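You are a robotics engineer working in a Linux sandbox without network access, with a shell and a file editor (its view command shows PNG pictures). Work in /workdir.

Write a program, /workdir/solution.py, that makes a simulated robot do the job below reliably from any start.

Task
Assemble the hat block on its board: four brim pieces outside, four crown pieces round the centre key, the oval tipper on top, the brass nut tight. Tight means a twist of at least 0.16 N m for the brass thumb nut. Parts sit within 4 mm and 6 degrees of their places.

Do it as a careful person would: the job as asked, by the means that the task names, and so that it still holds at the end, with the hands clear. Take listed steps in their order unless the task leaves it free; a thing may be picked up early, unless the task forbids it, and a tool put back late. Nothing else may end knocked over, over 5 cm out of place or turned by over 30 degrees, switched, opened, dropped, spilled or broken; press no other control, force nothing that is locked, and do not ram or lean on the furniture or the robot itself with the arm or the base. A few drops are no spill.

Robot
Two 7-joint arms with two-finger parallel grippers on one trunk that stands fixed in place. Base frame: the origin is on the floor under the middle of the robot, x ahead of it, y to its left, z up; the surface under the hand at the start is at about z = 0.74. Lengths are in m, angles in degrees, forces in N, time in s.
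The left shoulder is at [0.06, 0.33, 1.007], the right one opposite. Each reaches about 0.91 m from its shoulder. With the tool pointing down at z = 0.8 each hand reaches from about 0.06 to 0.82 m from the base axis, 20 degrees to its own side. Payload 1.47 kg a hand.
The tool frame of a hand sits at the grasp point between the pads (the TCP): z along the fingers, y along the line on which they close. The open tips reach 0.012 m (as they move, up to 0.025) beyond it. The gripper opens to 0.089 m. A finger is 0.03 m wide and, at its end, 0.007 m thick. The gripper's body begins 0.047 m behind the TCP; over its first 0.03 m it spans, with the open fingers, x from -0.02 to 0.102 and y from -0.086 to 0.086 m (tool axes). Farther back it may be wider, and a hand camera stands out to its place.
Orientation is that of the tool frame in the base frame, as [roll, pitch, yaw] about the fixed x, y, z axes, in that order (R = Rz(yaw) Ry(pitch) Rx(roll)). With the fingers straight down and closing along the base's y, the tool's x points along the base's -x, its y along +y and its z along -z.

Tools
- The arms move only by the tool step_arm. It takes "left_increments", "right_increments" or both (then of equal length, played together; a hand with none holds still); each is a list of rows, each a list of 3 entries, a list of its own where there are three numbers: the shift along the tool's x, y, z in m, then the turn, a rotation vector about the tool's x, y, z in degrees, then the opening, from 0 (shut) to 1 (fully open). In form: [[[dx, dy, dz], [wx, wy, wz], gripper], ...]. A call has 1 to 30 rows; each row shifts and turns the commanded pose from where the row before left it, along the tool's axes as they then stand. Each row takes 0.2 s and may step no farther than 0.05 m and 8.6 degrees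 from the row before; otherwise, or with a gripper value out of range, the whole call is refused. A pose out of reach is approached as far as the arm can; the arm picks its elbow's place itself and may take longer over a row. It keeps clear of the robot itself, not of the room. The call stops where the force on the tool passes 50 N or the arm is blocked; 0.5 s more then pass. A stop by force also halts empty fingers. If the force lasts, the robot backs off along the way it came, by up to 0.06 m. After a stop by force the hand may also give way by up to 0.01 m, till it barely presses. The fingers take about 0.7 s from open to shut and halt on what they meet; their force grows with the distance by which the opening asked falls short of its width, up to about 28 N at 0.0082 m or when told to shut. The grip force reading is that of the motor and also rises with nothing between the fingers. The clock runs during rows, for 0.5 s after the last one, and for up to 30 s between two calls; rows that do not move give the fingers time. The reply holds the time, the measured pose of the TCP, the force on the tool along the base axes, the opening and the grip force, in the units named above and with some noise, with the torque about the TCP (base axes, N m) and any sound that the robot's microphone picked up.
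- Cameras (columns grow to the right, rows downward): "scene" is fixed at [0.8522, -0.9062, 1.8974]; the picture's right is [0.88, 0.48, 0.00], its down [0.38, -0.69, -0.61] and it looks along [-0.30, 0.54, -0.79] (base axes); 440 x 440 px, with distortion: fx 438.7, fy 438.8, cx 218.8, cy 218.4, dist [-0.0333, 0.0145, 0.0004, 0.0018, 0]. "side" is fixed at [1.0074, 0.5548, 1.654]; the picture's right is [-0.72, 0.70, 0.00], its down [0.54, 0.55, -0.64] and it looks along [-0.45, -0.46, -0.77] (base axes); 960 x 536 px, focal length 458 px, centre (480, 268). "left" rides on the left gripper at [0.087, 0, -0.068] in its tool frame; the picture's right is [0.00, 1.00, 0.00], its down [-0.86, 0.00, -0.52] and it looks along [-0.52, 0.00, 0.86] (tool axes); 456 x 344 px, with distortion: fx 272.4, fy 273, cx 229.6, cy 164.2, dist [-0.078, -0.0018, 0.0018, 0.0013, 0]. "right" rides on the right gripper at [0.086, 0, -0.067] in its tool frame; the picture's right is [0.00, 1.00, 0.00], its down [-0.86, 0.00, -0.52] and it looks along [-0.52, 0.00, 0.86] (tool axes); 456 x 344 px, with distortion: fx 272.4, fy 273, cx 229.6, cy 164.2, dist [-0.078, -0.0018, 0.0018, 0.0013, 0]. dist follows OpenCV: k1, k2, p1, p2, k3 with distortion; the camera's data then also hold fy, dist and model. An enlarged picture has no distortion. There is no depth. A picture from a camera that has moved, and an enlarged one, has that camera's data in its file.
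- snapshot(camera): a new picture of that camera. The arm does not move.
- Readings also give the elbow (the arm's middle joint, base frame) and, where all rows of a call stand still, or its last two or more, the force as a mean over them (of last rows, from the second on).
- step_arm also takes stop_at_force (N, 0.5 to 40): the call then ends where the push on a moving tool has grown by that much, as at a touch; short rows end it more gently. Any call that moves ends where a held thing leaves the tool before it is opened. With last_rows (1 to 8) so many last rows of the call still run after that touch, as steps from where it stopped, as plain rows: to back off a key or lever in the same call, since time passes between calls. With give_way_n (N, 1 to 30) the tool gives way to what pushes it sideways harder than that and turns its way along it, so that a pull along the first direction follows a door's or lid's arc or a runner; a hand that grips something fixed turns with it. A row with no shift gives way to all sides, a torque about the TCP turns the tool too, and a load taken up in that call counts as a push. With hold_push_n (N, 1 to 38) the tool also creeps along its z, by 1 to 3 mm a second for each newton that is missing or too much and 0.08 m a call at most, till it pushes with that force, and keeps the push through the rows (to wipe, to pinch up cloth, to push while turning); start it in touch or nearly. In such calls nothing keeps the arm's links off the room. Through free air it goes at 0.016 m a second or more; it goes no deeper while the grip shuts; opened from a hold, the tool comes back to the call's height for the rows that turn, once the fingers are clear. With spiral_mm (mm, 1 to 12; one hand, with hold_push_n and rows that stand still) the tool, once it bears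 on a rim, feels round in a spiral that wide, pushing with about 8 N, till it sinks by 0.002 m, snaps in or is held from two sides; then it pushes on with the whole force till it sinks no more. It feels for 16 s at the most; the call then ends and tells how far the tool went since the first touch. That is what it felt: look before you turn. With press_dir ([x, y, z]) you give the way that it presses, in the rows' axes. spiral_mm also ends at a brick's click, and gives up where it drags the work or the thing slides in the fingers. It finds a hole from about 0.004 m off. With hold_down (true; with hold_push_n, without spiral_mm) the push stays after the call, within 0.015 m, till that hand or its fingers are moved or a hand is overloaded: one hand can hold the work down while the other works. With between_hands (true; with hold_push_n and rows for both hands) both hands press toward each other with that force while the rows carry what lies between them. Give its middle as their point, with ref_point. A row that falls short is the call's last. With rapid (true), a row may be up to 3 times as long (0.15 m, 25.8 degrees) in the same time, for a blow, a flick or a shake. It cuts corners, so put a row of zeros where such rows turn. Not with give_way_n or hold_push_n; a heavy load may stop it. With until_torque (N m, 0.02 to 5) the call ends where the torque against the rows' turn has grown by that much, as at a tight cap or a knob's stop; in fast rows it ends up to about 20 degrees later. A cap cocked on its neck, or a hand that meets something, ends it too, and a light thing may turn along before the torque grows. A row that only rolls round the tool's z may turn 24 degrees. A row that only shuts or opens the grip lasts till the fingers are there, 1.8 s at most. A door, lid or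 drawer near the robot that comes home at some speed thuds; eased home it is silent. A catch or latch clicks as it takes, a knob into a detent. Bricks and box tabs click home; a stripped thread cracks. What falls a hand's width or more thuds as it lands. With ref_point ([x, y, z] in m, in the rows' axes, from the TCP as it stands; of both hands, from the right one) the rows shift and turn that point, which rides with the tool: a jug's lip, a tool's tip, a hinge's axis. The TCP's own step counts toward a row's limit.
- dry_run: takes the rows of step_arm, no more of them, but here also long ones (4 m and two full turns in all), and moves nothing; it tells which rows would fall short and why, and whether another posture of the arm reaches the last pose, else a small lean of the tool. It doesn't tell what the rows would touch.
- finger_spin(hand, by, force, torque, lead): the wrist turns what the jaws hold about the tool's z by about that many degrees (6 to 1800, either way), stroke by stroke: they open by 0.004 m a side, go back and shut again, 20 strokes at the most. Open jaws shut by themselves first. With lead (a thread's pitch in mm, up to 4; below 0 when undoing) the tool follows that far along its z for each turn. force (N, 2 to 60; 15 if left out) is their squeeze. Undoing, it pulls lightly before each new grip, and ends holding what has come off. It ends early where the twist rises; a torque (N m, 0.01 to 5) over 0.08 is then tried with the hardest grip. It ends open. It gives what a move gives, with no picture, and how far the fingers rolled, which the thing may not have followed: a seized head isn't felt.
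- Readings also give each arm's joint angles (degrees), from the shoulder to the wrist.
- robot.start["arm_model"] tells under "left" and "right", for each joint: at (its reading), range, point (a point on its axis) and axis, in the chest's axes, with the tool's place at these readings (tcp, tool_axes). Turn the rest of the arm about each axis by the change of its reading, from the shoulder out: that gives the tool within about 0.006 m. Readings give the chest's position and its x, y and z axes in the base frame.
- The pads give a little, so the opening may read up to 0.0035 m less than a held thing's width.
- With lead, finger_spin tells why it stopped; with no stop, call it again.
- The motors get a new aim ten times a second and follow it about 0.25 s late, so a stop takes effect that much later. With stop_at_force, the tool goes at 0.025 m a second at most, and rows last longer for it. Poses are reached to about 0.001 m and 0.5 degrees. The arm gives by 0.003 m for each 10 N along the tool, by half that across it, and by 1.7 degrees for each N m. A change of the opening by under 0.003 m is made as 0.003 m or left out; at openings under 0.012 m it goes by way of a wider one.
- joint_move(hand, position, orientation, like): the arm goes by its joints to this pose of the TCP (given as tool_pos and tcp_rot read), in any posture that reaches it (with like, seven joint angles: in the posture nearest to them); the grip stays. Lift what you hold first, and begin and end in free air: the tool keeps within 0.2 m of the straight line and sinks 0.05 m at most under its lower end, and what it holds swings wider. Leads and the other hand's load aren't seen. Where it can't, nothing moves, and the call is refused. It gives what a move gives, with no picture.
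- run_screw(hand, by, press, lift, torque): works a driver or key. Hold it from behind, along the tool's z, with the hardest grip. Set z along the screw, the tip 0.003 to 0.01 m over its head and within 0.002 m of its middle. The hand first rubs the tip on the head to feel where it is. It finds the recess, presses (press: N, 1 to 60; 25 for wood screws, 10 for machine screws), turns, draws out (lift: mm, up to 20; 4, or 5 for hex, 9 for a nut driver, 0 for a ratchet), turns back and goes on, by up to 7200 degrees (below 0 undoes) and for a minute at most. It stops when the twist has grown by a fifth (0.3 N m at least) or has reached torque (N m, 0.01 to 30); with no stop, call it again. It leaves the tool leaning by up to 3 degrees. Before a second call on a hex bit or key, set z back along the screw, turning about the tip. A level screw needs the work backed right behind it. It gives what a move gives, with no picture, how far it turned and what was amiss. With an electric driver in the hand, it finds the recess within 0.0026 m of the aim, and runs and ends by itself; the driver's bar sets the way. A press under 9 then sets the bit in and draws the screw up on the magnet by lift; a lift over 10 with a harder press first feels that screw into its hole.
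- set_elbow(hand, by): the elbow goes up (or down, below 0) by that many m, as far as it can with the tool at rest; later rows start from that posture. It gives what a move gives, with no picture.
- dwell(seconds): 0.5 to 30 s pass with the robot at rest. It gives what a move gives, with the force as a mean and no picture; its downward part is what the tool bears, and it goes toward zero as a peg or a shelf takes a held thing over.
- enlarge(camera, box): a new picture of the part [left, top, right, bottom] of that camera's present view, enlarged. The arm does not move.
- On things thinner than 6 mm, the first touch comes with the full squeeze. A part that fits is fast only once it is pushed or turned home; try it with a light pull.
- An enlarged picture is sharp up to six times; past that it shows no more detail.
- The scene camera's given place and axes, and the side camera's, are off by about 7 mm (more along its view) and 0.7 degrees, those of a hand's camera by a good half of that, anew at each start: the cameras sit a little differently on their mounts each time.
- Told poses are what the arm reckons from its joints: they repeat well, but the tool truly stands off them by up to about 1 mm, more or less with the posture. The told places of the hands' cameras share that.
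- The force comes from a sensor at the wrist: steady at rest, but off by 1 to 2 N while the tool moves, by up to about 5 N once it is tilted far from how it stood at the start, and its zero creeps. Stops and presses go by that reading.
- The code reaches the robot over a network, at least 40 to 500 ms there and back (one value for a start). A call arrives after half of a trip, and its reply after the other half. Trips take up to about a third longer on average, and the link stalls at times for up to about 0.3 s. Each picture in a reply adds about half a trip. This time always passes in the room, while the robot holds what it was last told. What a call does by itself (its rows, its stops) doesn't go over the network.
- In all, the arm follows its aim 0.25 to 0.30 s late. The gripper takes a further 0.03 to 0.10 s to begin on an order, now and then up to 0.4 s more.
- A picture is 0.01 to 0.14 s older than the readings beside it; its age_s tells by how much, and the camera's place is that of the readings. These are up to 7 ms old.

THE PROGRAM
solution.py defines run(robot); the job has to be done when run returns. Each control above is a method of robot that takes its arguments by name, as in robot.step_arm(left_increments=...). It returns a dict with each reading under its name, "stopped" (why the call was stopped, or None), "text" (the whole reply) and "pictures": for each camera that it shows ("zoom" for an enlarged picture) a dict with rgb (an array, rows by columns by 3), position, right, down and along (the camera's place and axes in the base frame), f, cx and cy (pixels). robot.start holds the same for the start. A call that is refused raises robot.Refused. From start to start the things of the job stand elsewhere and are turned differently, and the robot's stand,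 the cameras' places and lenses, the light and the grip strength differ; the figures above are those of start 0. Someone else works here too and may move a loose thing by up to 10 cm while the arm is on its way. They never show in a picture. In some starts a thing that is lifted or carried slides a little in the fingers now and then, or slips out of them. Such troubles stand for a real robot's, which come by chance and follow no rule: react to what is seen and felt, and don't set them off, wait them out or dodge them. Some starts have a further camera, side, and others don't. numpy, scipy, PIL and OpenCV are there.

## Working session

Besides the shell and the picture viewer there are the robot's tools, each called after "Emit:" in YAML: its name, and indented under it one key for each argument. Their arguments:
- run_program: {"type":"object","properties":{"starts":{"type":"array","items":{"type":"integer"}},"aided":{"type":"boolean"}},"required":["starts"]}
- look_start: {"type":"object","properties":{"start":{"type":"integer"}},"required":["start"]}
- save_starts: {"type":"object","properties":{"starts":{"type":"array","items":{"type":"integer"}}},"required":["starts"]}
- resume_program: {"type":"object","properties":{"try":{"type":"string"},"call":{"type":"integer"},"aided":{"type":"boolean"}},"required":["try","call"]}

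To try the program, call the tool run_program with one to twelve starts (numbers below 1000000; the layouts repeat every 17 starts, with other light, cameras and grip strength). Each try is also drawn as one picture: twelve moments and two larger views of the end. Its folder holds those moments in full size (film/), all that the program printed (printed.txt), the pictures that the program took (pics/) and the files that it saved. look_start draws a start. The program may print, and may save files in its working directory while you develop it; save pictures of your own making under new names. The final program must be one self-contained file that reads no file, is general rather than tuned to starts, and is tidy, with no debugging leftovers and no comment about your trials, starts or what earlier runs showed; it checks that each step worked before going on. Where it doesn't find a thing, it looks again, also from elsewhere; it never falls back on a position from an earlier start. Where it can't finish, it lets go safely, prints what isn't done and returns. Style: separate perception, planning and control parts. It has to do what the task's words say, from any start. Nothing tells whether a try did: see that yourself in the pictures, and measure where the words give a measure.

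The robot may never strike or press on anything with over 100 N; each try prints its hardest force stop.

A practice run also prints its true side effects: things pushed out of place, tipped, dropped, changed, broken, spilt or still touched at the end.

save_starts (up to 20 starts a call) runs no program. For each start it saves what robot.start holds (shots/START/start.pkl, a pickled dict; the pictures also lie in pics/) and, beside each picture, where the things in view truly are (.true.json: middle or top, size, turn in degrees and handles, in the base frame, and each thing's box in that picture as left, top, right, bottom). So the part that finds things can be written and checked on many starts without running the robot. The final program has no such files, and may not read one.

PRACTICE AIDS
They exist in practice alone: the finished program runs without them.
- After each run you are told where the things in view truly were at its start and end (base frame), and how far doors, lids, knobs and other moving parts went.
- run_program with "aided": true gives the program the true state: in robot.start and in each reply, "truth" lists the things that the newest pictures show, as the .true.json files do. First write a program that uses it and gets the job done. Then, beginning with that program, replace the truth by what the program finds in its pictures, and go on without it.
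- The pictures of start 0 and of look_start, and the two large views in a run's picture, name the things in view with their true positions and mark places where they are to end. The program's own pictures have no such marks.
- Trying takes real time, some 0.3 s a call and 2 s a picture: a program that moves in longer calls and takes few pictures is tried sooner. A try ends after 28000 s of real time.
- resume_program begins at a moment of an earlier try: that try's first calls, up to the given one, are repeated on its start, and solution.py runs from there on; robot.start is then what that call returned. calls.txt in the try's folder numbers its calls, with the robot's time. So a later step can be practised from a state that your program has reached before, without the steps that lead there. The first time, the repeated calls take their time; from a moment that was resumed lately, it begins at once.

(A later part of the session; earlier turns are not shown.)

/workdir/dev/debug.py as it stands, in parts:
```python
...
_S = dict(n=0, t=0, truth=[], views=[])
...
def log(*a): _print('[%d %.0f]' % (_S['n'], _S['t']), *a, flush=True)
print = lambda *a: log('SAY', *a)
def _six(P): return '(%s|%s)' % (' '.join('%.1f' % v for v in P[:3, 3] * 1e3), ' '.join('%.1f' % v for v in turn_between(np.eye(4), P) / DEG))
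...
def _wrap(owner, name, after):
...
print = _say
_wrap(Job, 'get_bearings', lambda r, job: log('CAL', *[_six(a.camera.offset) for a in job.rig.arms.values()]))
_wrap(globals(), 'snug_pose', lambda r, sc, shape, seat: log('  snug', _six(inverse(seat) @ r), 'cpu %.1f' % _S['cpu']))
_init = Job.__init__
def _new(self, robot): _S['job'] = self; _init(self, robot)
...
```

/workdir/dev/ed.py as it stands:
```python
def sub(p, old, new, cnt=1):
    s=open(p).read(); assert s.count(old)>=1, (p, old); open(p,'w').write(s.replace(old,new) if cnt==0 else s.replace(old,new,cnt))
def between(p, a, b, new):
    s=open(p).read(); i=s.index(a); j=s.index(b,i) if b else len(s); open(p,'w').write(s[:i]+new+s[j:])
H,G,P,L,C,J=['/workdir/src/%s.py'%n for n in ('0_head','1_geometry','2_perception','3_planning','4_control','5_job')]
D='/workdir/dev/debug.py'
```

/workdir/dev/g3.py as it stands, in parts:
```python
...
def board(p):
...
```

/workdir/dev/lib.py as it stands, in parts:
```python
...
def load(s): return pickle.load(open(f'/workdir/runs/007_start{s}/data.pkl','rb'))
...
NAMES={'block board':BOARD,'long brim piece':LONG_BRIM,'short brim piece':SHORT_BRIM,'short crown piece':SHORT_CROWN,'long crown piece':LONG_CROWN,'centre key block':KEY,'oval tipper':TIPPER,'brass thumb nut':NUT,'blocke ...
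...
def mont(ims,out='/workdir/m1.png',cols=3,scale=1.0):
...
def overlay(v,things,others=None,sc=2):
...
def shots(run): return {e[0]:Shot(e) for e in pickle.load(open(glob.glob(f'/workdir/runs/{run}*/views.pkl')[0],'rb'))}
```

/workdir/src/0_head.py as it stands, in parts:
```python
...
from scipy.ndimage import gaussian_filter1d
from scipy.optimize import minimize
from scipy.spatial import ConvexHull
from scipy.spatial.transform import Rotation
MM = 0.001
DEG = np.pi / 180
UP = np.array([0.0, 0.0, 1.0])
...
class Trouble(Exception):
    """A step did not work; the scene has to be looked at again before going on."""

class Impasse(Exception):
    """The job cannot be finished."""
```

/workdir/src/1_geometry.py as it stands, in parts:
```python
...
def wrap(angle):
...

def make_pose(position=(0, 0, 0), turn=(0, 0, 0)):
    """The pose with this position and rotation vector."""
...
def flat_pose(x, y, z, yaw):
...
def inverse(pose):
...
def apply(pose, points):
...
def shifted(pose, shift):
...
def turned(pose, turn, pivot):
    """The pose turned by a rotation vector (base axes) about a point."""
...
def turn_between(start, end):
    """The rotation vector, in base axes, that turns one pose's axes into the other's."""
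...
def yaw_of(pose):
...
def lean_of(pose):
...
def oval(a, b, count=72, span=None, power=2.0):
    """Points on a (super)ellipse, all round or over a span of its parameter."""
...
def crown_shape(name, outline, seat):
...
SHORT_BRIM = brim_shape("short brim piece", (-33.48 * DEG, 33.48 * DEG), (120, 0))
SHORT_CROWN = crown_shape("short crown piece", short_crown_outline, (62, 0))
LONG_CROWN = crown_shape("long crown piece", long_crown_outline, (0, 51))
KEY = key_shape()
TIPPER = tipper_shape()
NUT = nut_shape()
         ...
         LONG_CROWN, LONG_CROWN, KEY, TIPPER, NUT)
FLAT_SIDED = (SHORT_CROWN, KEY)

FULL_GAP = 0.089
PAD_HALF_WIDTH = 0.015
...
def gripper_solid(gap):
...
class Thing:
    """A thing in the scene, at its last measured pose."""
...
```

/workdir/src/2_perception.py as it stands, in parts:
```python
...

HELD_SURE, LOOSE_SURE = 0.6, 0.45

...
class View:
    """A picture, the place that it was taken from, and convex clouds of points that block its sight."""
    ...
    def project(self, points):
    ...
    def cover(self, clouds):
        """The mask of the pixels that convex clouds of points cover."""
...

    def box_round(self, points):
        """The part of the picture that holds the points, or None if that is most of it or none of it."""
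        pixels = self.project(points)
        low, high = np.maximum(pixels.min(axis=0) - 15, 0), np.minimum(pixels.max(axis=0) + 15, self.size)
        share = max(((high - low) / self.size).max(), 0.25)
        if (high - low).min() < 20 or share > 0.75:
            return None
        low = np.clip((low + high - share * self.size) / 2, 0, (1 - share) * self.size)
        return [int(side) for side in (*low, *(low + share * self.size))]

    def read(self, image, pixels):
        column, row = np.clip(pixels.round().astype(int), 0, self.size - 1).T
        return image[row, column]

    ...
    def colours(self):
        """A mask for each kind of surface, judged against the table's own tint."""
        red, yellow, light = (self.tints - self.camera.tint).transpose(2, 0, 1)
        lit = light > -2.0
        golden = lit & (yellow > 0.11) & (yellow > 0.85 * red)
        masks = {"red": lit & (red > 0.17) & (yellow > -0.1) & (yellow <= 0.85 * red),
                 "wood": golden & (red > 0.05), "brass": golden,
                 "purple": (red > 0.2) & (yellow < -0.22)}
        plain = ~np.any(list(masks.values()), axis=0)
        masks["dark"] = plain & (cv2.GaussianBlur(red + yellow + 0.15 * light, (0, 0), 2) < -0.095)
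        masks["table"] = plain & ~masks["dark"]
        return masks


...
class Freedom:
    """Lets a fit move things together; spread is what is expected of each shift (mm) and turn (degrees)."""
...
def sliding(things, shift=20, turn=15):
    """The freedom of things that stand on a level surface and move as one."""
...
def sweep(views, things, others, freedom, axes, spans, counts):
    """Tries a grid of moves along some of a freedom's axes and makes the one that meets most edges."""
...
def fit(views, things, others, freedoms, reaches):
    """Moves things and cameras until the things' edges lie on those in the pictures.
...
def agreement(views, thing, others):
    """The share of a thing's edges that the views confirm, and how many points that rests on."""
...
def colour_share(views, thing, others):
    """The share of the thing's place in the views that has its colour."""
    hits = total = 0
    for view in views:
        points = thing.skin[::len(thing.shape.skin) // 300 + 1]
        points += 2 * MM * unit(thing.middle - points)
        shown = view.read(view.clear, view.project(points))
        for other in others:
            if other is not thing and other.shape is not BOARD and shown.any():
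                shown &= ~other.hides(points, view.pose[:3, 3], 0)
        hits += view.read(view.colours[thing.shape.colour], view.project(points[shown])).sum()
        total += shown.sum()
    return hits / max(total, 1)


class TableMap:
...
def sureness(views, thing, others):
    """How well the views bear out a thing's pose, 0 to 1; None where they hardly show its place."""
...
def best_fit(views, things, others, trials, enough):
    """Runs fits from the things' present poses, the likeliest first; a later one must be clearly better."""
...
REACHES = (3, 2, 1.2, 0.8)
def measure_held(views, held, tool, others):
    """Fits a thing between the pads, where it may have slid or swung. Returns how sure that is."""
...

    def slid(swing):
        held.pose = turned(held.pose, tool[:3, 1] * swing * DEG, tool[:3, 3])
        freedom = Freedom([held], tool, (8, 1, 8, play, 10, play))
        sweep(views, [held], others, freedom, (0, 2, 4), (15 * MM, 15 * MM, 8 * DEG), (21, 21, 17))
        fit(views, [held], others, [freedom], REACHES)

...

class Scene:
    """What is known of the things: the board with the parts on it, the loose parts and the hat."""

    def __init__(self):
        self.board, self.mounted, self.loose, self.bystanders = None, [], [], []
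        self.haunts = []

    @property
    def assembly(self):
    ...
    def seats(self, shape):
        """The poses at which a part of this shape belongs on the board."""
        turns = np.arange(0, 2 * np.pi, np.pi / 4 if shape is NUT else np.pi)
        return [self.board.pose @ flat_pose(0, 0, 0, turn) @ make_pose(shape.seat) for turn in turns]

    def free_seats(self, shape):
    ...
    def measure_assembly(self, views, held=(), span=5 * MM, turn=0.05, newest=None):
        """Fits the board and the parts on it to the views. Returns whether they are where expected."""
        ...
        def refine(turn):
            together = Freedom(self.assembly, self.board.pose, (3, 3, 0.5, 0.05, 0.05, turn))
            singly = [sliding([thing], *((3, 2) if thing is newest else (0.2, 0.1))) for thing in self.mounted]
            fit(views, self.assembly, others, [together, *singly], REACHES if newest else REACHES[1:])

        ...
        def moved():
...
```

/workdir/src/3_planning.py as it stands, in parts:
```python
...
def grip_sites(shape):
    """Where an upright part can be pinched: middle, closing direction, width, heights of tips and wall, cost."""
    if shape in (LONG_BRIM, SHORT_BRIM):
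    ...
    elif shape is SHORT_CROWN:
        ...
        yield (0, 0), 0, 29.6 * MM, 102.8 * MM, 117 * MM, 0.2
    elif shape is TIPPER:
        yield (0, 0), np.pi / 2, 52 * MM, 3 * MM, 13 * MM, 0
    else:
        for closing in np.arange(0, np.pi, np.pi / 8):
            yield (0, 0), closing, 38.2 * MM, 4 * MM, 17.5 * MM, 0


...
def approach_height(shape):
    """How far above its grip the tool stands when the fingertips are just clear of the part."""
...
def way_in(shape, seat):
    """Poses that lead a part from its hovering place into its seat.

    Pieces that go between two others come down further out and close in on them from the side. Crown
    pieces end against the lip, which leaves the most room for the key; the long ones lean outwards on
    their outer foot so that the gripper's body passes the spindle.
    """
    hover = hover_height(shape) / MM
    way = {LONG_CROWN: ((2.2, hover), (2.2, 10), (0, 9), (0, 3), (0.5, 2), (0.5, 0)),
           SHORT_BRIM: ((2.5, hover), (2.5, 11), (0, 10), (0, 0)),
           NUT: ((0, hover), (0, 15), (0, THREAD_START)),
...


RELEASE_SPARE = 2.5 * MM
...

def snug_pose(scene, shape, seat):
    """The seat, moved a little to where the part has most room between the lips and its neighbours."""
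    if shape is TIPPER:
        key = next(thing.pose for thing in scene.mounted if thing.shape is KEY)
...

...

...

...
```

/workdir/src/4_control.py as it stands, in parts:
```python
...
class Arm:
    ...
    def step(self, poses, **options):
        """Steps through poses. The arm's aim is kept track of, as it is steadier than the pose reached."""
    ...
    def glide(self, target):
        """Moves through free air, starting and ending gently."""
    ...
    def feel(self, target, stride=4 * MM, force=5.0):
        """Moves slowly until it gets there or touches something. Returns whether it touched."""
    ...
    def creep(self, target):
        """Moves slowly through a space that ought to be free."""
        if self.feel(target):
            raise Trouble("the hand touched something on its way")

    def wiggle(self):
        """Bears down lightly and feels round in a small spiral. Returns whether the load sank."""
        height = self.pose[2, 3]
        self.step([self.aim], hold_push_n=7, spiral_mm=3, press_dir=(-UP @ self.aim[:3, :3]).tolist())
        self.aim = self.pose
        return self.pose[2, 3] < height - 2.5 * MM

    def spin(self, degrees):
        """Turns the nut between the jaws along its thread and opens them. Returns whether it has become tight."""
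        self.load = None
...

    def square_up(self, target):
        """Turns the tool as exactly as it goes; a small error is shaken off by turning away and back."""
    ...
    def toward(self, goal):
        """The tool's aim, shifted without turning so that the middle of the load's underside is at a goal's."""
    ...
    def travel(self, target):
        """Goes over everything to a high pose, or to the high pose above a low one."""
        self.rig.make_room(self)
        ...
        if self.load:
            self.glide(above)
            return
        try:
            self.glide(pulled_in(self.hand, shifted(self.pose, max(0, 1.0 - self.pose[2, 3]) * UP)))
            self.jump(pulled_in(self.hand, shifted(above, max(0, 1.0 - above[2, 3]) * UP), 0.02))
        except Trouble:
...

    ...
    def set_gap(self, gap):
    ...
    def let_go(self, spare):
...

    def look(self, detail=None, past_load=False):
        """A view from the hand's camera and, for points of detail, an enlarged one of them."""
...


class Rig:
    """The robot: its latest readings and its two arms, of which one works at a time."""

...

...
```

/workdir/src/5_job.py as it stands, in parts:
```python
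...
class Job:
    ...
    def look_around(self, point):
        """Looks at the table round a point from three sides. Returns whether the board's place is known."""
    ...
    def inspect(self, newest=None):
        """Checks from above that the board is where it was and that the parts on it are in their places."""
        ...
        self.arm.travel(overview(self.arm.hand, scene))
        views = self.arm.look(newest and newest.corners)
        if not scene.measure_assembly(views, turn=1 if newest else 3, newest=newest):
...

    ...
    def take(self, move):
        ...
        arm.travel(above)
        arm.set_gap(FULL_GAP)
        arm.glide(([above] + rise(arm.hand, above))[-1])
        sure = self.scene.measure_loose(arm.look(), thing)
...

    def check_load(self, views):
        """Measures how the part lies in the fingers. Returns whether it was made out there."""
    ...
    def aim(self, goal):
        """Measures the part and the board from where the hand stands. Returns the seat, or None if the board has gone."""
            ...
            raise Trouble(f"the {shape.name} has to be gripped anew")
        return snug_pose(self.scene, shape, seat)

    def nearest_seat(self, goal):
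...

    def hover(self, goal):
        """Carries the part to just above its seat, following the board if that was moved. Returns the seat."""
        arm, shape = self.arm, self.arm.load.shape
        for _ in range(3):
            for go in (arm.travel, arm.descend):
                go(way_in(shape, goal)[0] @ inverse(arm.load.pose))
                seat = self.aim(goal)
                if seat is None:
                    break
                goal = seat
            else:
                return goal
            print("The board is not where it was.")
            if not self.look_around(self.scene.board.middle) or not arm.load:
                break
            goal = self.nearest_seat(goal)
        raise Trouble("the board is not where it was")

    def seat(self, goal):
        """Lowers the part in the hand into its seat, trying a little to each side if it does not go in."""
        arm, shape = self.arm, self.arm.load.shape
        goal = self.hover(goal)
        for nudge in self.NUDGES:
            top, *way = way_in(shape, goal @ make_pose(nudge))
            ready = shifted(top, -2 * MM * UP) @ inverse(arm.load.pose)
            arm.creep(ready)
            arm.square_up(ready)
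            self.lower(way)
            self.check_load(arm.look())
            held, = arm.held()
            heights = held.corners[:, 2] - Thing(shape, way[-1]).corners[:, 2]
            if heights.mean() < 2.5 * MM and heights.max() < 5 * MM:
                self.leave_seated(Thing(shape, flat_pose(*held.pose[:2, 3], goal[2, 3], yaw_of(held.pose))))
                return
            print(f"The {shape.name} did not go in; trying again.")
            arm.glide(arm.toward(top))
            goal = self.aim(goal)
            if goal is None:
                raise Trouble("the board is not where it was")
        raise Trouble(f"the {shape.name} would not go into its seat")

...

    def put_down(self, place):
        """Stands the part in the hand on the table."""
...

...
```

View /workdir/m1.png

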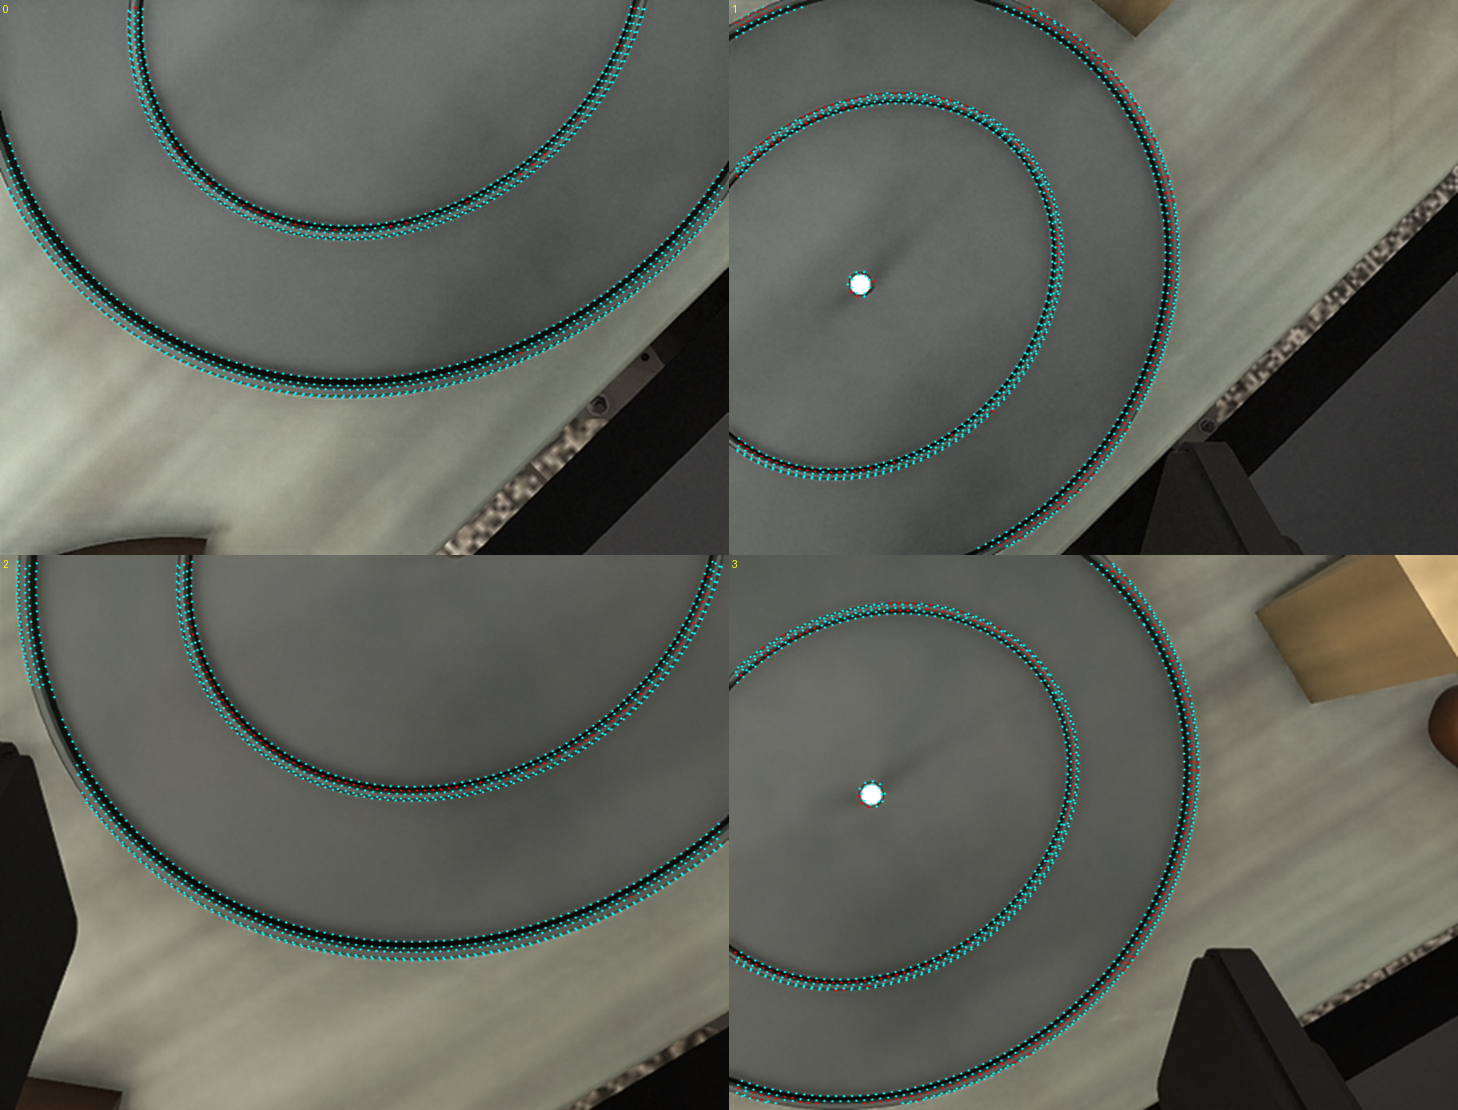

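```bash
cd /workdir && export OMP_NUM_THREADS=1 OPENBLAS_NUM_THREADS=1 && cat > /tmp/e1.py <<'E'
exec(open('/workdir/dev/ed.py').read())
between(P,"    def box_round(self, points):","    def read(self, image, pixels):",'''    def boxes_round(self, points, tiles):
        """Parts of the picture, tiles by tiles, that hold the points; none if they would be hardly smaller."""
        pixels = self.project(points)
        low, high = np.maximum(pixels.min(axis=0) - 15, 0), np.minimum(pixels.max(axis=0) + 15, self.size)
        extent = (high - low) / tiles
        size = np.clip((extent / self.size).max(), 0.25, 1) * self.size
        if extent.min() < 20 or size[0] > 0.75 * self.size[0]:
            return []
        middles = low + (np.array(list(np.ndindex(tiles, tiles))) + 0.5) * extent
        corners = np.clip(middles - size / 2, 0, self.size - size)
        return np.c_[corners, corners + size].astype(int).tolist()

''')
between(C,"    def look(self, detail=None, past_load=False):","class Rig:",'''    def look(self, detail=None, tiles=1, past_load=False):
        """A view from the hand's camera and, for points of detail, enlarged ones of them."""
        screens = [apply(self.pose, cloud) for cloud in gripper_solid(self.gap).in_view]
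        screens += [apply(held.pose, cloud) for held in self.held() if past_load for cloud in held.shape.corners]
        whole = View(self.camera, self.robot.snapshot(camera=self.hand)["pictures"][self.hand], screens)
        boxes = [] if detail is None else whole.boxes_round(detail, tiles)
        pictures = [self.robot.enlarge(camera=self.hand, box=box)["pictures"]["zoom"] for box in boxes]
        return [whole] + [View(self.camera, picture, screens) for picture in pictures]


''')
sub(H,'''class Impasse(Exception):''','''class Touch(Trouble):
    """The hand or its load met something where the way ought to be free."""


class Impasse(Exception):''')
sub(C,'raise Trouble("the hand touched something on its way")','raise Touch("the hand touched something on its way")')
between(C,"    def wiggle(self):","    def spin(self, degrees):",'''    def wiggle(self):
        """Bears down lightly, feels round in a small spiral and straightens up. Returns whether the load sank."""
        before = self.pose
        self.step([self.aim], hold_push_n=7, spiral_mm=3, press_dir=(-UP @ self.aim[:3, :3]).tolist())
        self.aim = self.pose
        self.feel(turned(self.aim, turn_between(self.aim, before), self.held()[0].pose[:3, 3]))
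        return self.pose[2, 3] < before[2, 3] - 2.5 * MM

''')
sub(C,'''            self.glide(above)
            return
        try:
''','''            self.glide(above)
            return
        self.opening = 1.0
        try:
''')
sub(C,'"""Goes over everything to a high pose, or to the high pose above a low one."""','"""Goes over everything to a high pose, or to the high pose above a low one. An empty hand opens."""')
sub(J,"        arm.set_gap(FULL_GAP)\n","")
# way in, snug
sub(L,'''    way = {LONG_CROWN: ((2.2, hover), (2.2, 10), (0, 9), (0, 3), (0.5, 2), (0.5, 0)),
           SHORT_BRIM: ((2.5, hover), (2.5, 11), (0, 10), (0, 0)),''','''    way = {LONG_CROWN: ((2.8, hover), (2.8, 11), (-0.5, 10), (0, 9), (0, 3), (0.5, 2), (0.5, 0)),
           SHORT_BRIM: ((3.3, hover), (3.3, 11), (-0.3, 10), (0, 9), (0, 0)),''')
sub(L,'''    Pieces that go between two others come down further out and close in on them from the side. Crown
    pieces end against the lip, which leaves the most room for the key; the long ones lean outwards on
    their outer foot so that the gripper's body passes the spindle.''','''    Pieces that go between two others come down further out and close in from the side, which eases
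    those into place. Crown pieces end against the lip, which leaves the most room for the key; the long
    ones lean outwards on their outer foot so that the gripper's body passes the spindle.''')
between(L,"\n\ndef snug_pose(scene, shape, seat):",None,"")
sub(P,'''        turns = np.arange(0, 2 * np.pi, np.pi / 4 if shape is NUT else np.pi)
        return [self.board.pose @ flat_pose(0, 0, 0, turn) @ make_pose(shape.seat) for turn in turns]
''','''        turns = np.arange(0, 2 * np.pi, np.pi / 4 if shape is NUT else np.pi)
        return [self.board.pose @ flat_pose(0, 0, 0, turn) @ make_pose(shape.seat) for turn in turns]
''')
sub(J,"        return snug_pose(self.scene, shape, seat)\n",'''        if shape is TIPPER:
            key = self.scene.mounted[-1].pose
            seat = flat_pose(*key[:2, 3], seat[2, 3], yaw_of(seat) + wrap(2 * (yaw_of(key) - yaw_of(seat))) / 2)
        return seat
''')
sub(H,"from scipy.optimize import minimize\n","")
sub(D,"_wrap(globals(), 'snug_pose', lambda r, sc, shape, seat: log('  snug', _six(inverse(seat) @ r), 'cpu %.1f' % _S['cpu']))\n","_wrap(Arm, 'wiggle', lambda r, arm: log('  WIGGLE', r, arm.force))\n")
sub(G,"FLAT_SIDED = (SHORT_CROWN, KEY)\n","FLAT_SIDED = (SHORT_CROWN, KEY)\nON_SPINDLE = (KEY, TIPPER, NUT)\n")
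between(J,"    def hover(self, goal):","    def put_down(self, place):",'''    def hover(self, goal):
        """Carries the part to just above its seat, following the board if that was moved. Returns the seat."""
        arm, shape = self.arm, self.arm.load.shape
        for _ in range(4):
            try:
                for go in (arm.travel, arm.descend):
                    go(way_in(shape, goal)[0] @ inverse(arm.load.pose))
                    seat = self.aim(goal)
                    if seat is None:
                        goal = self.follow_board(goal)
                        break
                    goal = seat
                else:
                    return goal
            except Touch:
                print(f"The {shape.name} touched something on its way down; lifting it again.")
        raise Trouble(f"the {shape.name} could not be brought over its seat")

    def follow_board(self, goal):
        """Finds the board anew with a part in the hand. Returns where that seat is now."""
        arm, scene = self.arm, self.scene
        print("The board is not where it was.")
        if not self.look_around(scene.board.middle) or not arm.load:
            raise Trouble("the board is not where it was")
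        scene.measure_assembly(arm.look(scene.board.corners, tiles=2), arm.held(), turn=3)
        return self.nearest_seat(goal)

    def seat(self, goal):
        """Lowers the part in the hand into its seat, trying a little to each side if it does not go in."""
        arm, shape = self.arm, self.arm.load.shape
        goal = self.hover(goal)
        for nudge in self.NUDGES:
            top, *way = way_in(shape, goal @ make_pose(nudge))
            ready = shifted(top, -2 * MM * UP) @ inverse(arm.load.pose)
            arm.creep(ready)
            arm.square_up(ready)
            self.lower(way)
            self.check_load(arm.look())
            held, = arm.held()
            heights = held.corners[:, 2] - Thing(shape, way[-1]).corners[:, 2]
            if heights.mean() < 2.5 * MM and heights.max() < 5 * MM:
                place = (goal if shape in ON_SPINDLE else held.pose)[:2, 3]
                self.leave_seated(Thing(shape, flat_pose(*place, way[-1][2, 3] if shape is NUT else goal[2, 3],
                                                         yaw_of(held.pose))))
                return
            print(f"The {shape.name} did not go in; trying again.")
            arm.glide(arm.toward(top))
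            goal = self.aim(goal)
            if goal is None:
                raise Trouble("the board is not where it was")
        raise Trouble(f"the {shape.name} would not go into its seat")

    def lower(self, way):
        """Follows the way in until the part is down. Where it is held up, it feels round for the opening.

        A part that fits closely round another is first pressed harder, in case it only rubs.
        """
        arm, found = self.arm, np.zeros(3)

        def above(pose):
            return arm.held()[0].pose[2, 3] > pose[2, 3] + 1.8 * MM

        for pose in [*way[:-1], shifted(way[-1], -3 * MM * UP)]:
            pose = shifted(pose, found)
            if arm.toward(pose)[2, 3] > arm.pose[2, 3] + 2 * MM or not arm.feel(arm.toward(pose), 1.5 * MM, 4):
                continue
            if not above(way[-1]):
                return
            if arm.load.shape in (KEY, TIPPER):
                arm.feel(arm.toward(pose), 1.2 * MM, 9)
            if above(pose) and above(way[-1]):
                if not arm.wiggle():
                    return
                found += (arm.held()[0].pose - pose)[:3, 3] * (1, 1, 0)

    def leave_seated(self, thing):
        """Lets go of a part in its seat and checks it. The nut is given its first turn instead."""
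        self.scene.mounted.append(thing)
        if thing.shape is NUT:
            self.arm.spin(360)
            return
        self.arm.let_go(RELEASE_SPARE)
        self.arm.creep(shifted(self.arm.aim, approach_height(thing.shape) * UP))
        self.inspect(thing)

''')
sub(J,"views = self.arm.look(newest and newest.corners)","views = self.arm.look(scene.board.corners, tiles=2)")
sub(P,'''            singly = [sliding([thing], *((3, 2) if thing is newest else (0.2, 0.1))) for thing in self.mounted]''',
'''            play = (0.5, 2) if newest and newest.shape in ON_SPINDLE else (3, 2)
            singly = [sliding([thing], *(play if thing is newest else (0.2, 0.1))) for thing in self.mounted]''')
E
python3 /tmp/e1.py; cat > /tmp/g1.py <<'E'
exec(open('/workdir/dev/lib.py').read())
for run,n in (('021_start3',375),('021_start4',400),('021_start9',601),('021_start12',564),('021_start7',517)):
    s=shots(run)[n]; v=s.views[0]; L=(v.tints-v.camera.tint)[...,2]
    out=[]
    for t in s.scene.mounted[-4:]:
        m=(v.cover([t.corners])>0)&v.colours['table']&v.clear
        if m.sum(): out.append('%s %d %s'%(t.shape.name,m.sum(),np.percentile(L[m],[5,25,50,95]).round(2)))
    m=(v.cover([s.scene.board.corners])==0)&v.colours['table']&v.clear
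    print(run,'table',np.percentile(L[m],[25,50,75,95]).round(2),*out)
E
python3 /tmp/g1.py
```

```text
021_start3 table [0.11 0.19 0.25 0.36] short crown piece 69 [0.31 0.35 0.41 0.46] long crown piece 293 [0.42 0.46 0.48 0.59] long crown piece 298 [0.32 0.44 0.48 0.59] centre key 2279 [0.3  0.42 0.47 0.56]
021_start4 table [-0.07  0.03  0.1   0.18] short crown piece 278 [0.25 0.28 0.3  0.41] long crown piece 63 [0.07 0.16 0.22 0.27] long crown piece 455 [0.2  0.32 0.38 0.46] centre key 2013 [0.14 0.26 0.31 0.43]
021_start9 table [-0.07  0.05  0.14  0.23] long crown piece 129 [0.   0.05 0.12 0.31] centre key 2086 [-0.04  0.11  0.37  0.38] tipper 2428 [-0.04  0.03  0.36  0.38] thumb nut 1631 [0.11 0.36 0.38 0.38]
021_start12 table [0.   0.08 0.15 0.24] long crown piece 89 [0.08 0.17 0.26 0.47] centre key 1988 [0.01 0.36 0.58 0.59] tipper 2338 [-0.01  0.07  0.54  0.59] thumb nut 1590 [0.33 0.54 0.58 0.59]
021_start7 table [-0.07  0.05  0.19  0.31] short crown piece 74 [-0.87 -0.83 -0.79 -0.72] short crown piece 268 [-0.99  0.28  0.48  0.54] long crown piece 105 [-1.29 -1.14 -1.07  0.53] long crown piece 51 [-1.02 -0.89 -0.85  0.03]
```

```bash
cd /workdir && export OMP_NUM_THREADS=1 OPENBLAS_NUM_THREADS=1 && cat > /tmp/e1.py <<'E'
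exec(open('/workdir/dev/ed.py').read())
sub(P,'''        masks["table"] = plain & ~masks["dark"]
''','''        masks["table"] = plain & ~masks["dark"]
        masks["glare"] = plain & (light > 0.1)
''')
sub(P,'''    """The share of the thing's place in the views that has its colour."""''','''    """The share of the thing's place in the views that has its colour; glare counts half."""''')
sub(P,'''        hits += view.read(view.colours[thing.shape.colour], view.project(points[shown])).sum()
''','''        pixels = view.project(points[shown])
        hits += view.read(view.colours[thing.shape.colour], pixels).sum() + view.read(view.colours["glare"], pixels).sum() / 2
''')
E
python3 /tmp/e1.py; cat > dev/t7.py <<'E'
# in-hand measurements against the truth: t7.py RUN...
exec(open('/workdir/dev/lib.py').read())
bad=0;N=0;cpu=0
for run in sys.argv[1:]:
  S=shots(run); prev=None
  for n,s in S.items():
    if not s.held: prev=None; continue
    t=[t for t in s.truth if NAMES.get(t['name']) is s.held.shape]
    if not t: continue
    t=min(t,key=lambda t:np.linalg.norm(np.array(t['centre'])-s.held.middle))
    if np.linalg.norm(np.array(t['centre'])-s.held.middle)>.04: continue
    if prev is not None: s.held.pose=s.tool@prev
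    t0=time.process_time(); sure=measure_held(s.views,s.held,s.tool,s.scene.things); cpu+=time.process_time()-t0
    prev=inverse(s.tool)@s.held.pose
    e=s.tool[:3,:3].T@(s.held.middle-t['centre'])*1e3; dt=lean_of(s.held.pose)/DEG-t.get('tilt',0); N+=1
    if np.linalg.norm(e)>2.6 or abs(dt)>1.5 or sure<.75: bad+=1; print(run,n,s.held.shape.name,'%.2f'%sure,e.round(1),'tilt %.1f (%s)'%(dt,t.get('tilt')))
print(bad,'of',N,'cpu %.2f'%(cpu/N))
E
python3 dev/t7.py 021_start7 021_start9 021_start12 > /tmp/a.txt & python3 dev/t7.py 021_start3 021_start4 017_start6 017_start8; wait; cat /tmp/a.txt
```

```text
021_start3 106 long brim piece 0.93 [-1.6  2.   0.4] tilt 0.3 (0)
021_start4 393 centre key 0.91 [ 1.2 -0.7  1.5] tilt 2.8 (0)
017_start6 214 short brim piece 0.86 [ 0.2  2.2 -1.4] tilt 0.8 (0)
017_start6 242 short crown piece 0.94 [ 0.3 -0.8 -3. ] tilt -0.7 (1)
017_start6 252 short crown piece 0.94 [ 0.4 -1.  -3.5] tilt -0.1 (1)
017_start8 101 long brim piece 0.83 [ 0.9  1.3 -0.8] tilt 1.8 (0)
6 of 115 cpu 0.06
021_start7 162 short brim piece 0.87 [-2.5 -0.7 -0.5] tilt 0.5 (0)
021_start7 304 long crown piece 0.63 [ 8.   0.4 10.9] tilt -3.3 (8)
021_start7 315 long crown piece 0.72 [10.2 -1.2  0.5] tilt -8.0 (11)
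021_start7 317 long crown piece 0.77 [-0.7  0.3  3.8] tilt -1.2 (9)
021_start9 66 long brim piece 0.80 [ 1.2  0.7 -2.3] tilt 1.8 (0)
021_start9 335 long crown piece 0.60 [11.7  0.3 -7.9] tilt -3.4 (10)
021_start9 338 long crown piece 0.62 [ 5.7  2.6 -6.9] tilt 10.9 (9)
021_start12 262 short crown piece 0.97 [ 1.6 -0.5 -2.3] tilt -0.7 (1)
021_start12 272 short crown piece 0.98 [ 1.7  0.  -2.6] tilt -0.8 (1)
021_start12 309 short crown piece 0.71 [ 2.1 -0.8 -0.7] tilt -0.5 (1)
10 of 134 cpu 0.06
```

```bash
cd /workdir && export OMP_NUM_THREADS=1 OPENBLAS_NUM_THREADS=1 && cat > /tmp/e1.py <<'E'
exec(open('/workdir/dev/ed.py').read())
between(P,"    def slid(swing):","class Scene:",'''    def slid(slide, swing):
        held.pose = shifted(turned(held.pose, tool[:3, 1] * swing * DEG, tool[:3, 3]), tool[:3, 2] * slide * MM)
        freedom = Freedom([held], tool, (6, 1.5, 6, play, 8, play))
        sweep(views, [held], others, freedom, (0, 2, 4), (6 * MM, 4 * MM, 4 * DEG), (9, 7, 7))
        fit(views, [held], others, [freedom], (4, *REACHES))

    near = itertools.product((0, 6, 12), (0, 6, -6))
    best_fit(views, [held], others, [unmoved, *(partial(slid, *start) for start in near)], enough=0.88)
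    if (sureness(views, held, others) or 0) < HELD_SURE:
        far = itertools.product((0, 7, -7, 14, 21), (0, 7, -7, 14, -14, 22, -22, 32, -32, 42, -42))
        best_fit(views, [held], others, [unmoved, *(partial(slid, *start) for start in far)], enough=0.88)
    return sureness(views, held, others) or 0


''')
sub(P,"HELD_SURE, LOOSE_SURE = 0.6, 0.45","HELD_SURE, LOOSE_SURE = 0.75, 0.45")
E
python3 /tmp/e1.py;python3 dev/t7.py 021_start7 021_start9 021_start12 > /tmp/a.txt & python3 dev/t7.py 021_start3 021_start4 017_start6 017_start8; wait; cat /tmp/a.txt
```

```text
021_start4 393 centre key 0.91 [ 1.2 -0.7  1.5] tilt 2.8 (0)
017_start6 214 short brim piece 0.86 [ 0.2  2.2 -1.4] tilt 0.8 (0)
017_start6 242 short crown piece 0.94 [ 0.3 -0.8 -3. ] tilt -0.7 (1)
017_start6 252 short crown piece 0.94 [ 0.4 -1.  -3.5] tilt -0.1 (1)
017_start8 101 long brim piece 0.83 [ 0.9  1.3 -0.8] tilt 1.8 (0)
5 of 115 cpu 0.11
021_start7 162 short brim piece 0.87 [-2.5 -0.7 -0.5] tilt 0.5 (0)
021_start7 304 long crown piece 0.87 [ 4.1 -0.6  0.7] tilt 0.3 (8)
021_start9 338 long crown piece 0.88 [ 2.8 -1.8 -0.1] tilt 3.3 (9)
021_start12 262 short crown piece 0.97 [ 1.6 -0.5 -2.3] tilt -0.7 (1)
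021_start12 272 short crown piece 0.98 [ 1.7  0.  -2.6] tilt -0.8 (1)
021_start12 309 short crown piece 0.71 [ 2.2 -0.8 -0.7] tilt -0.4 (1)
6 of 134 cpu 0.09
```

```bash
cd /workdir && export OMP_NUM_THREADS=1 OPENBLAS_NUM_THREADS=1 && cat > /tmp/v3.py <<'E'
exec(open('/workdir/dev/lib.py').read())
ims=[]
for run,ns in (('017_start6',(242,252)),('021_start12',(262,309))):
  S=shots(run)
  for n in ns:
    s=S[n]; t=[t for t in s.truth if NAMES.get(t['name']) is s.held.shape]; t=min(t,key=lambda t:np.linalg.norm(np.array(t['centre'])-s.held.middle))
    e=lambda: (s.tool[:3,:3].T@(s.held.middle-t['centre'])*1e3).round(1)
    print(run,n,'prior',e(),'gap',s.gap,end=' ')
    s.held.pose=shifted(s.held.pose,np.array(t['centre'])-s.held.middle)
    fit(s.views,[s.held],s.scene.things,[Freedom([s.held],s.tool,(.3,.5,.01,.05,.5,.05))],REACHES); print('tight',e(),'%.2f'%agreement(s.views,s.held,s.scene.things)[0],end=' ')
    ims.append(overlay(s.views[0],[s.held],s.scene.things,2))
    measure_held(s.views,s.held,s.tool,s.scene.things); print('free',e(),'%.2f'%agreement(s.views,s.held,s.scene.things)[0])
mont(ims,cols=2,scale=.8)
E
python3 /tmp/v3.py
```

```text
017_start6 242 prior [ 0.3 -1.  -1.7] gap 0.054 tight [-0.3 -0.4  0. ] 0.78 free [ 0.1 -0.7 -2.4] 0.93
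017_start6 252 prior [ 0.3 -0.6 -2.3] gap 0.054 tight [ 0.4 -0.9 -0. ] 0.91 free [ 0.7 -1.  -1. ] 0.91
021_start12 262 prior [ 1.3 -0.2 -1.7] gap 0.0541 tight [ 0.6  0.  -0.1] 0.65 free [ 1.3 -0.5 -2.8] 0.94
021_start12 309 prior [ 2.2 -0.6 -1.5] gap 0.0541 tight [ 0.   0.2 -0. ] 0.49 free [ 2.1 -0.8 -0.5] 0.91
```

View /workdir/m1.png

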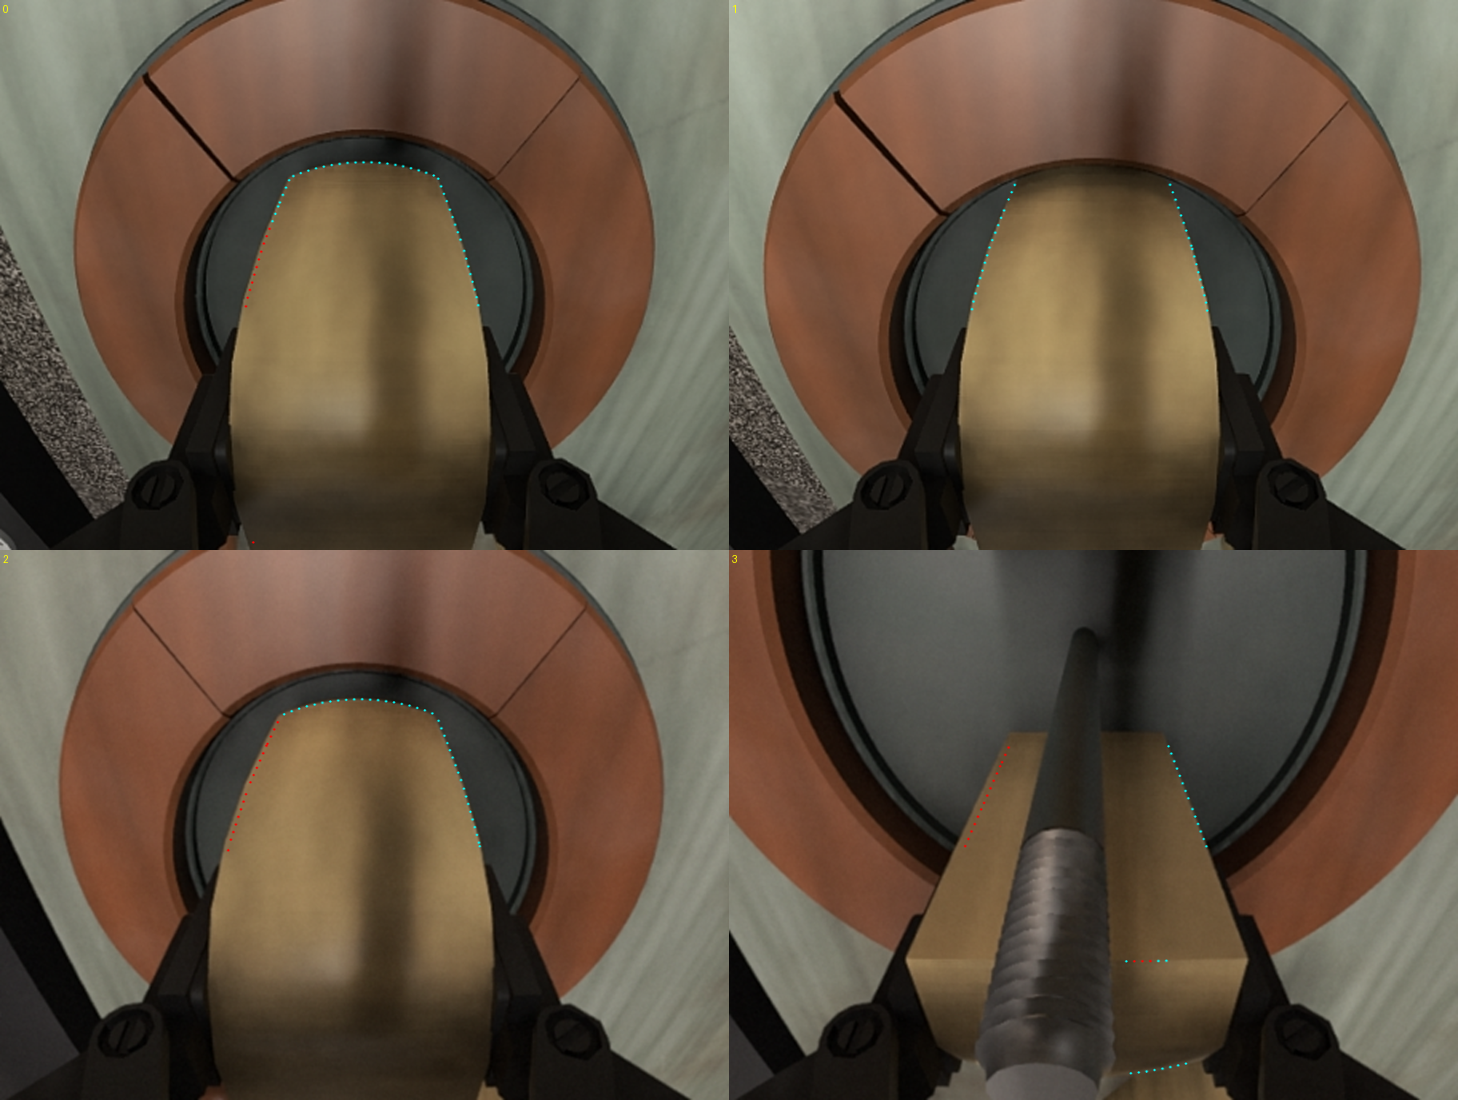

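```bash
cd /workdir && export OMP_NUM_THREADS=1 OPENBLAS_NUM_THREADS=1 && cat > /tmp/b1.py <<'E'
exec(open('/workdir/dev/lib.py').read())
from collections import defaultdict
def sc(w,inner=30.5):
    def outline(a,b,count):
        end=np.arcsin(w/b); return np.r_[oval(a,b,count//2,(-end,end)),[[inner,w],[inner,-w]]]
    return crown_shape("short crown piece",outline,(62,0))
V={'27.3':sc(27.3),'27.5':sc(27.5)}; FLAT_SIDED=FLAT_SIDED+tuple(V.values())
R=defaultdict(list)
for run in ('021_start7','021_start9','021_start12','021_start3','021_start4','017_start6','017_start8'):
  for n,s in shots(run).items():
    if not s.held: continue
    t=[t for t in s.truth if NAMES.get(t['name']) is s.held.shape]
    if not t: continue
    t=min(t,key=lambda t:np.linalg.norm(np.array(t['centre'])-s.held.middle))
    if np.linalg.norm(np.array(t['centre'])-s.held.middle)>.005: continue
    for k,sh in [('',s.held.shape)]+(list(V.items()) if s.held.shape is SHORT_CROWN else []):
        h=Thing(sh,s.held.pose.copy())
        for _ in range(2): sure=measure_held(s.views,h,s.tool,s.scene.things)
        e=h.middle-t['centre']; side=np.sign(s.tool[:3,0]@h.pose[:3,0]) if sh.name.startswith('short crown') else 0
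        R[sh.name,k,side].append([*(s.tool[:3,:3].T@e*1e3),sure,s.gap*1e3])
for k in sorted(R): a=np.array(R[k]); print(k,len(a),a.mean(0).round(2),a.std(0).round(2))
E
python3 /tmp/b1.py
```

```text
('centre key', '', 0) 18 [ 0.28 -0.14  0.16  0.86 22.07] [0.65 0.77 0.63 0.05 0.05]
('long brim piece', '', 0) 44 [-0.25  0.79 -0.49  0.91 50.99] [0.69 0.84 0.47 0.03 0.22]
('long crown piece', '', 0) 67 [ 3.000e-01 -4.000e-02 -2.300e-01  9.400e-01  5.205e+01] [0.7  0.6  0.59 0.05 0.5 ]
('short brim piece', '', 0) 54 [-0.56  0.25 -0.48  0.9  51.54] [1.06 0.91 0.41 0.04 0.27]
('short crown piece', '', np.float64(-1.0)) 21 [ 0.58 -0.14 -0.42  0.88 54.04] [0.62 0.66 0.54 0.05 0.07]
('short crown piece', '', np.float64(1.0)) 21 [ 0.43 -0.27 -1.57  0.95 54.04] [0.59 0.65 0.73 0.03 0.07]
('short crown piece', '27.3', np.float64(-1.0)) 21 [ 9.000e-02 -1.400e-01  2.000e-02  8.800e-01  5.404e+01] [0.64 0.66 0.56 0.05 0.07]
('short crown piece', '27.3', np.float64(1.0)) 21 [ 1.000e-02 -2.700e-01 -5.000e-01  9.600e-01  5.404e+01] [0.6  0.65 0.78 0.03 0.07]
('short crown piece', '27.5', np.float64(-1.0)) 21 [-0.22 -0.1   0.29  0.87 54.04] [0.68 0.68 0.56 0.05 0.07]
('short crown piece', '27.5', np.float64(1.0)) 21 [-0.23 -0.27  0.88  0.95 54.04] [0.6  0.65 3.55 0.05 0.07]
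('thumb nut', '', 0) 6 [ 0.96 -0.1  -1.09  1.   37.65] [0.42 0.54 0.36 0.   0.45]
('tipper', '', 0) 12 [ 0.52 -0.21 -0.71  0.87 52.  ] [0.56 0.63 0.56 0.02 0.07]
```

```bash
cd /workdir && export OMP_NUM_THREADS=1 OPENBLAS_NUM_THREADS=1 && sed -n '/^class TableMap/,/def candidates/p' src/2_perception.py | head -24; python3 - <<'E'
import pickle,glob
d=pickle.load(open(glob.glob('/workdir/shots/*/start.pkl')[0],'rb'))
for j in (d['arm_model']['right']['joints'] if 'joints' in d['arm_model']['right'] else [d['arm_model']['right']]): print(j)
E
```

```text
class TableMap:
    """The table as seen from above, put together from several views."""

    CELL = 3 * MM
    WORK_AREA = 0.67

    def __init__(self, views, low=(0.08, -0.8), high=(1.1, 0.8)):
        self.views = views
        self.cells = np.mgrid[low[0]:high[0]:self.CELL, low[1]:high[1]:self.CELL].transpose(1, 2, 0)
        self.pixels = {}

    def _seen_at(self, height):
        if height not in self.pixels:
            spots = np.c_[self.cells.reshape(-1, 2), np.full(self.cells.size // 2, TABLE_Z + height)]
            self.pixels[height] = [view.project(spots).astype(np.float32) for view in self.views]
        return self.pixels[height]

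    def layer(self, colours, heights, known=()):
        """The share of views that show these colours at all the heights over each cell, and where any looks."""
        hits = looks = np.zeros(self.cells.size // 2)
        for number, view in enumerate(self.views):
            mask = np.any([view.colours[colour] for colour in colours], axis=0)
            taken = view.cover(apply(thing.pose, cloud) for thing in known for cloud in thing.shape.corners)
            clear = view.clear & (cv2.dilate(taken, np.ones((5, 5), np.uint8)) == 0)
{'at': [82.12, -28.79, -47.4, 117.22, -20.97, 83.62, -139.24], 'range': [[-175.0, 175.0], [-116.0, 118.0], [-175.0, 175.0], [-3.0, 181.0], [-175.0, 175.0], [-95.0, 178.0], [-175.0, 175.0]], 'point': [[0.06, -0.33, 0.0], [0.06, -0.33, 0.0], [0.0407, -0.4698, 0.2568], [0.0832, -0.4442, 0.2739], [0.3646, -0.2369, 0.3078], [0.3646, -0.2369, 0.3078], [0.4221, -0.1872, 0.2109]], 'axis': [[0.0, 0.0, 1.0], [-0.9906, 0.1371, 0.0], [-0.066, -0.477, 0.8764], [-0.582, 0.7319, 0.3545], [0.751, 0.6509, -0.111], [-0.6551, 0.7555, -0.0013], [0.001, -0.0008, -1.0]], 'slides': [False, False, False, False, False, False, False], 'tcp': [0.4223, -0.1873, 0.0611], 'tool_axes': [[-1.0, -0.003, -0.001], [-0.003, 1.0, -0.0008], [0.001, -0.0008, -1.0]]}
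```

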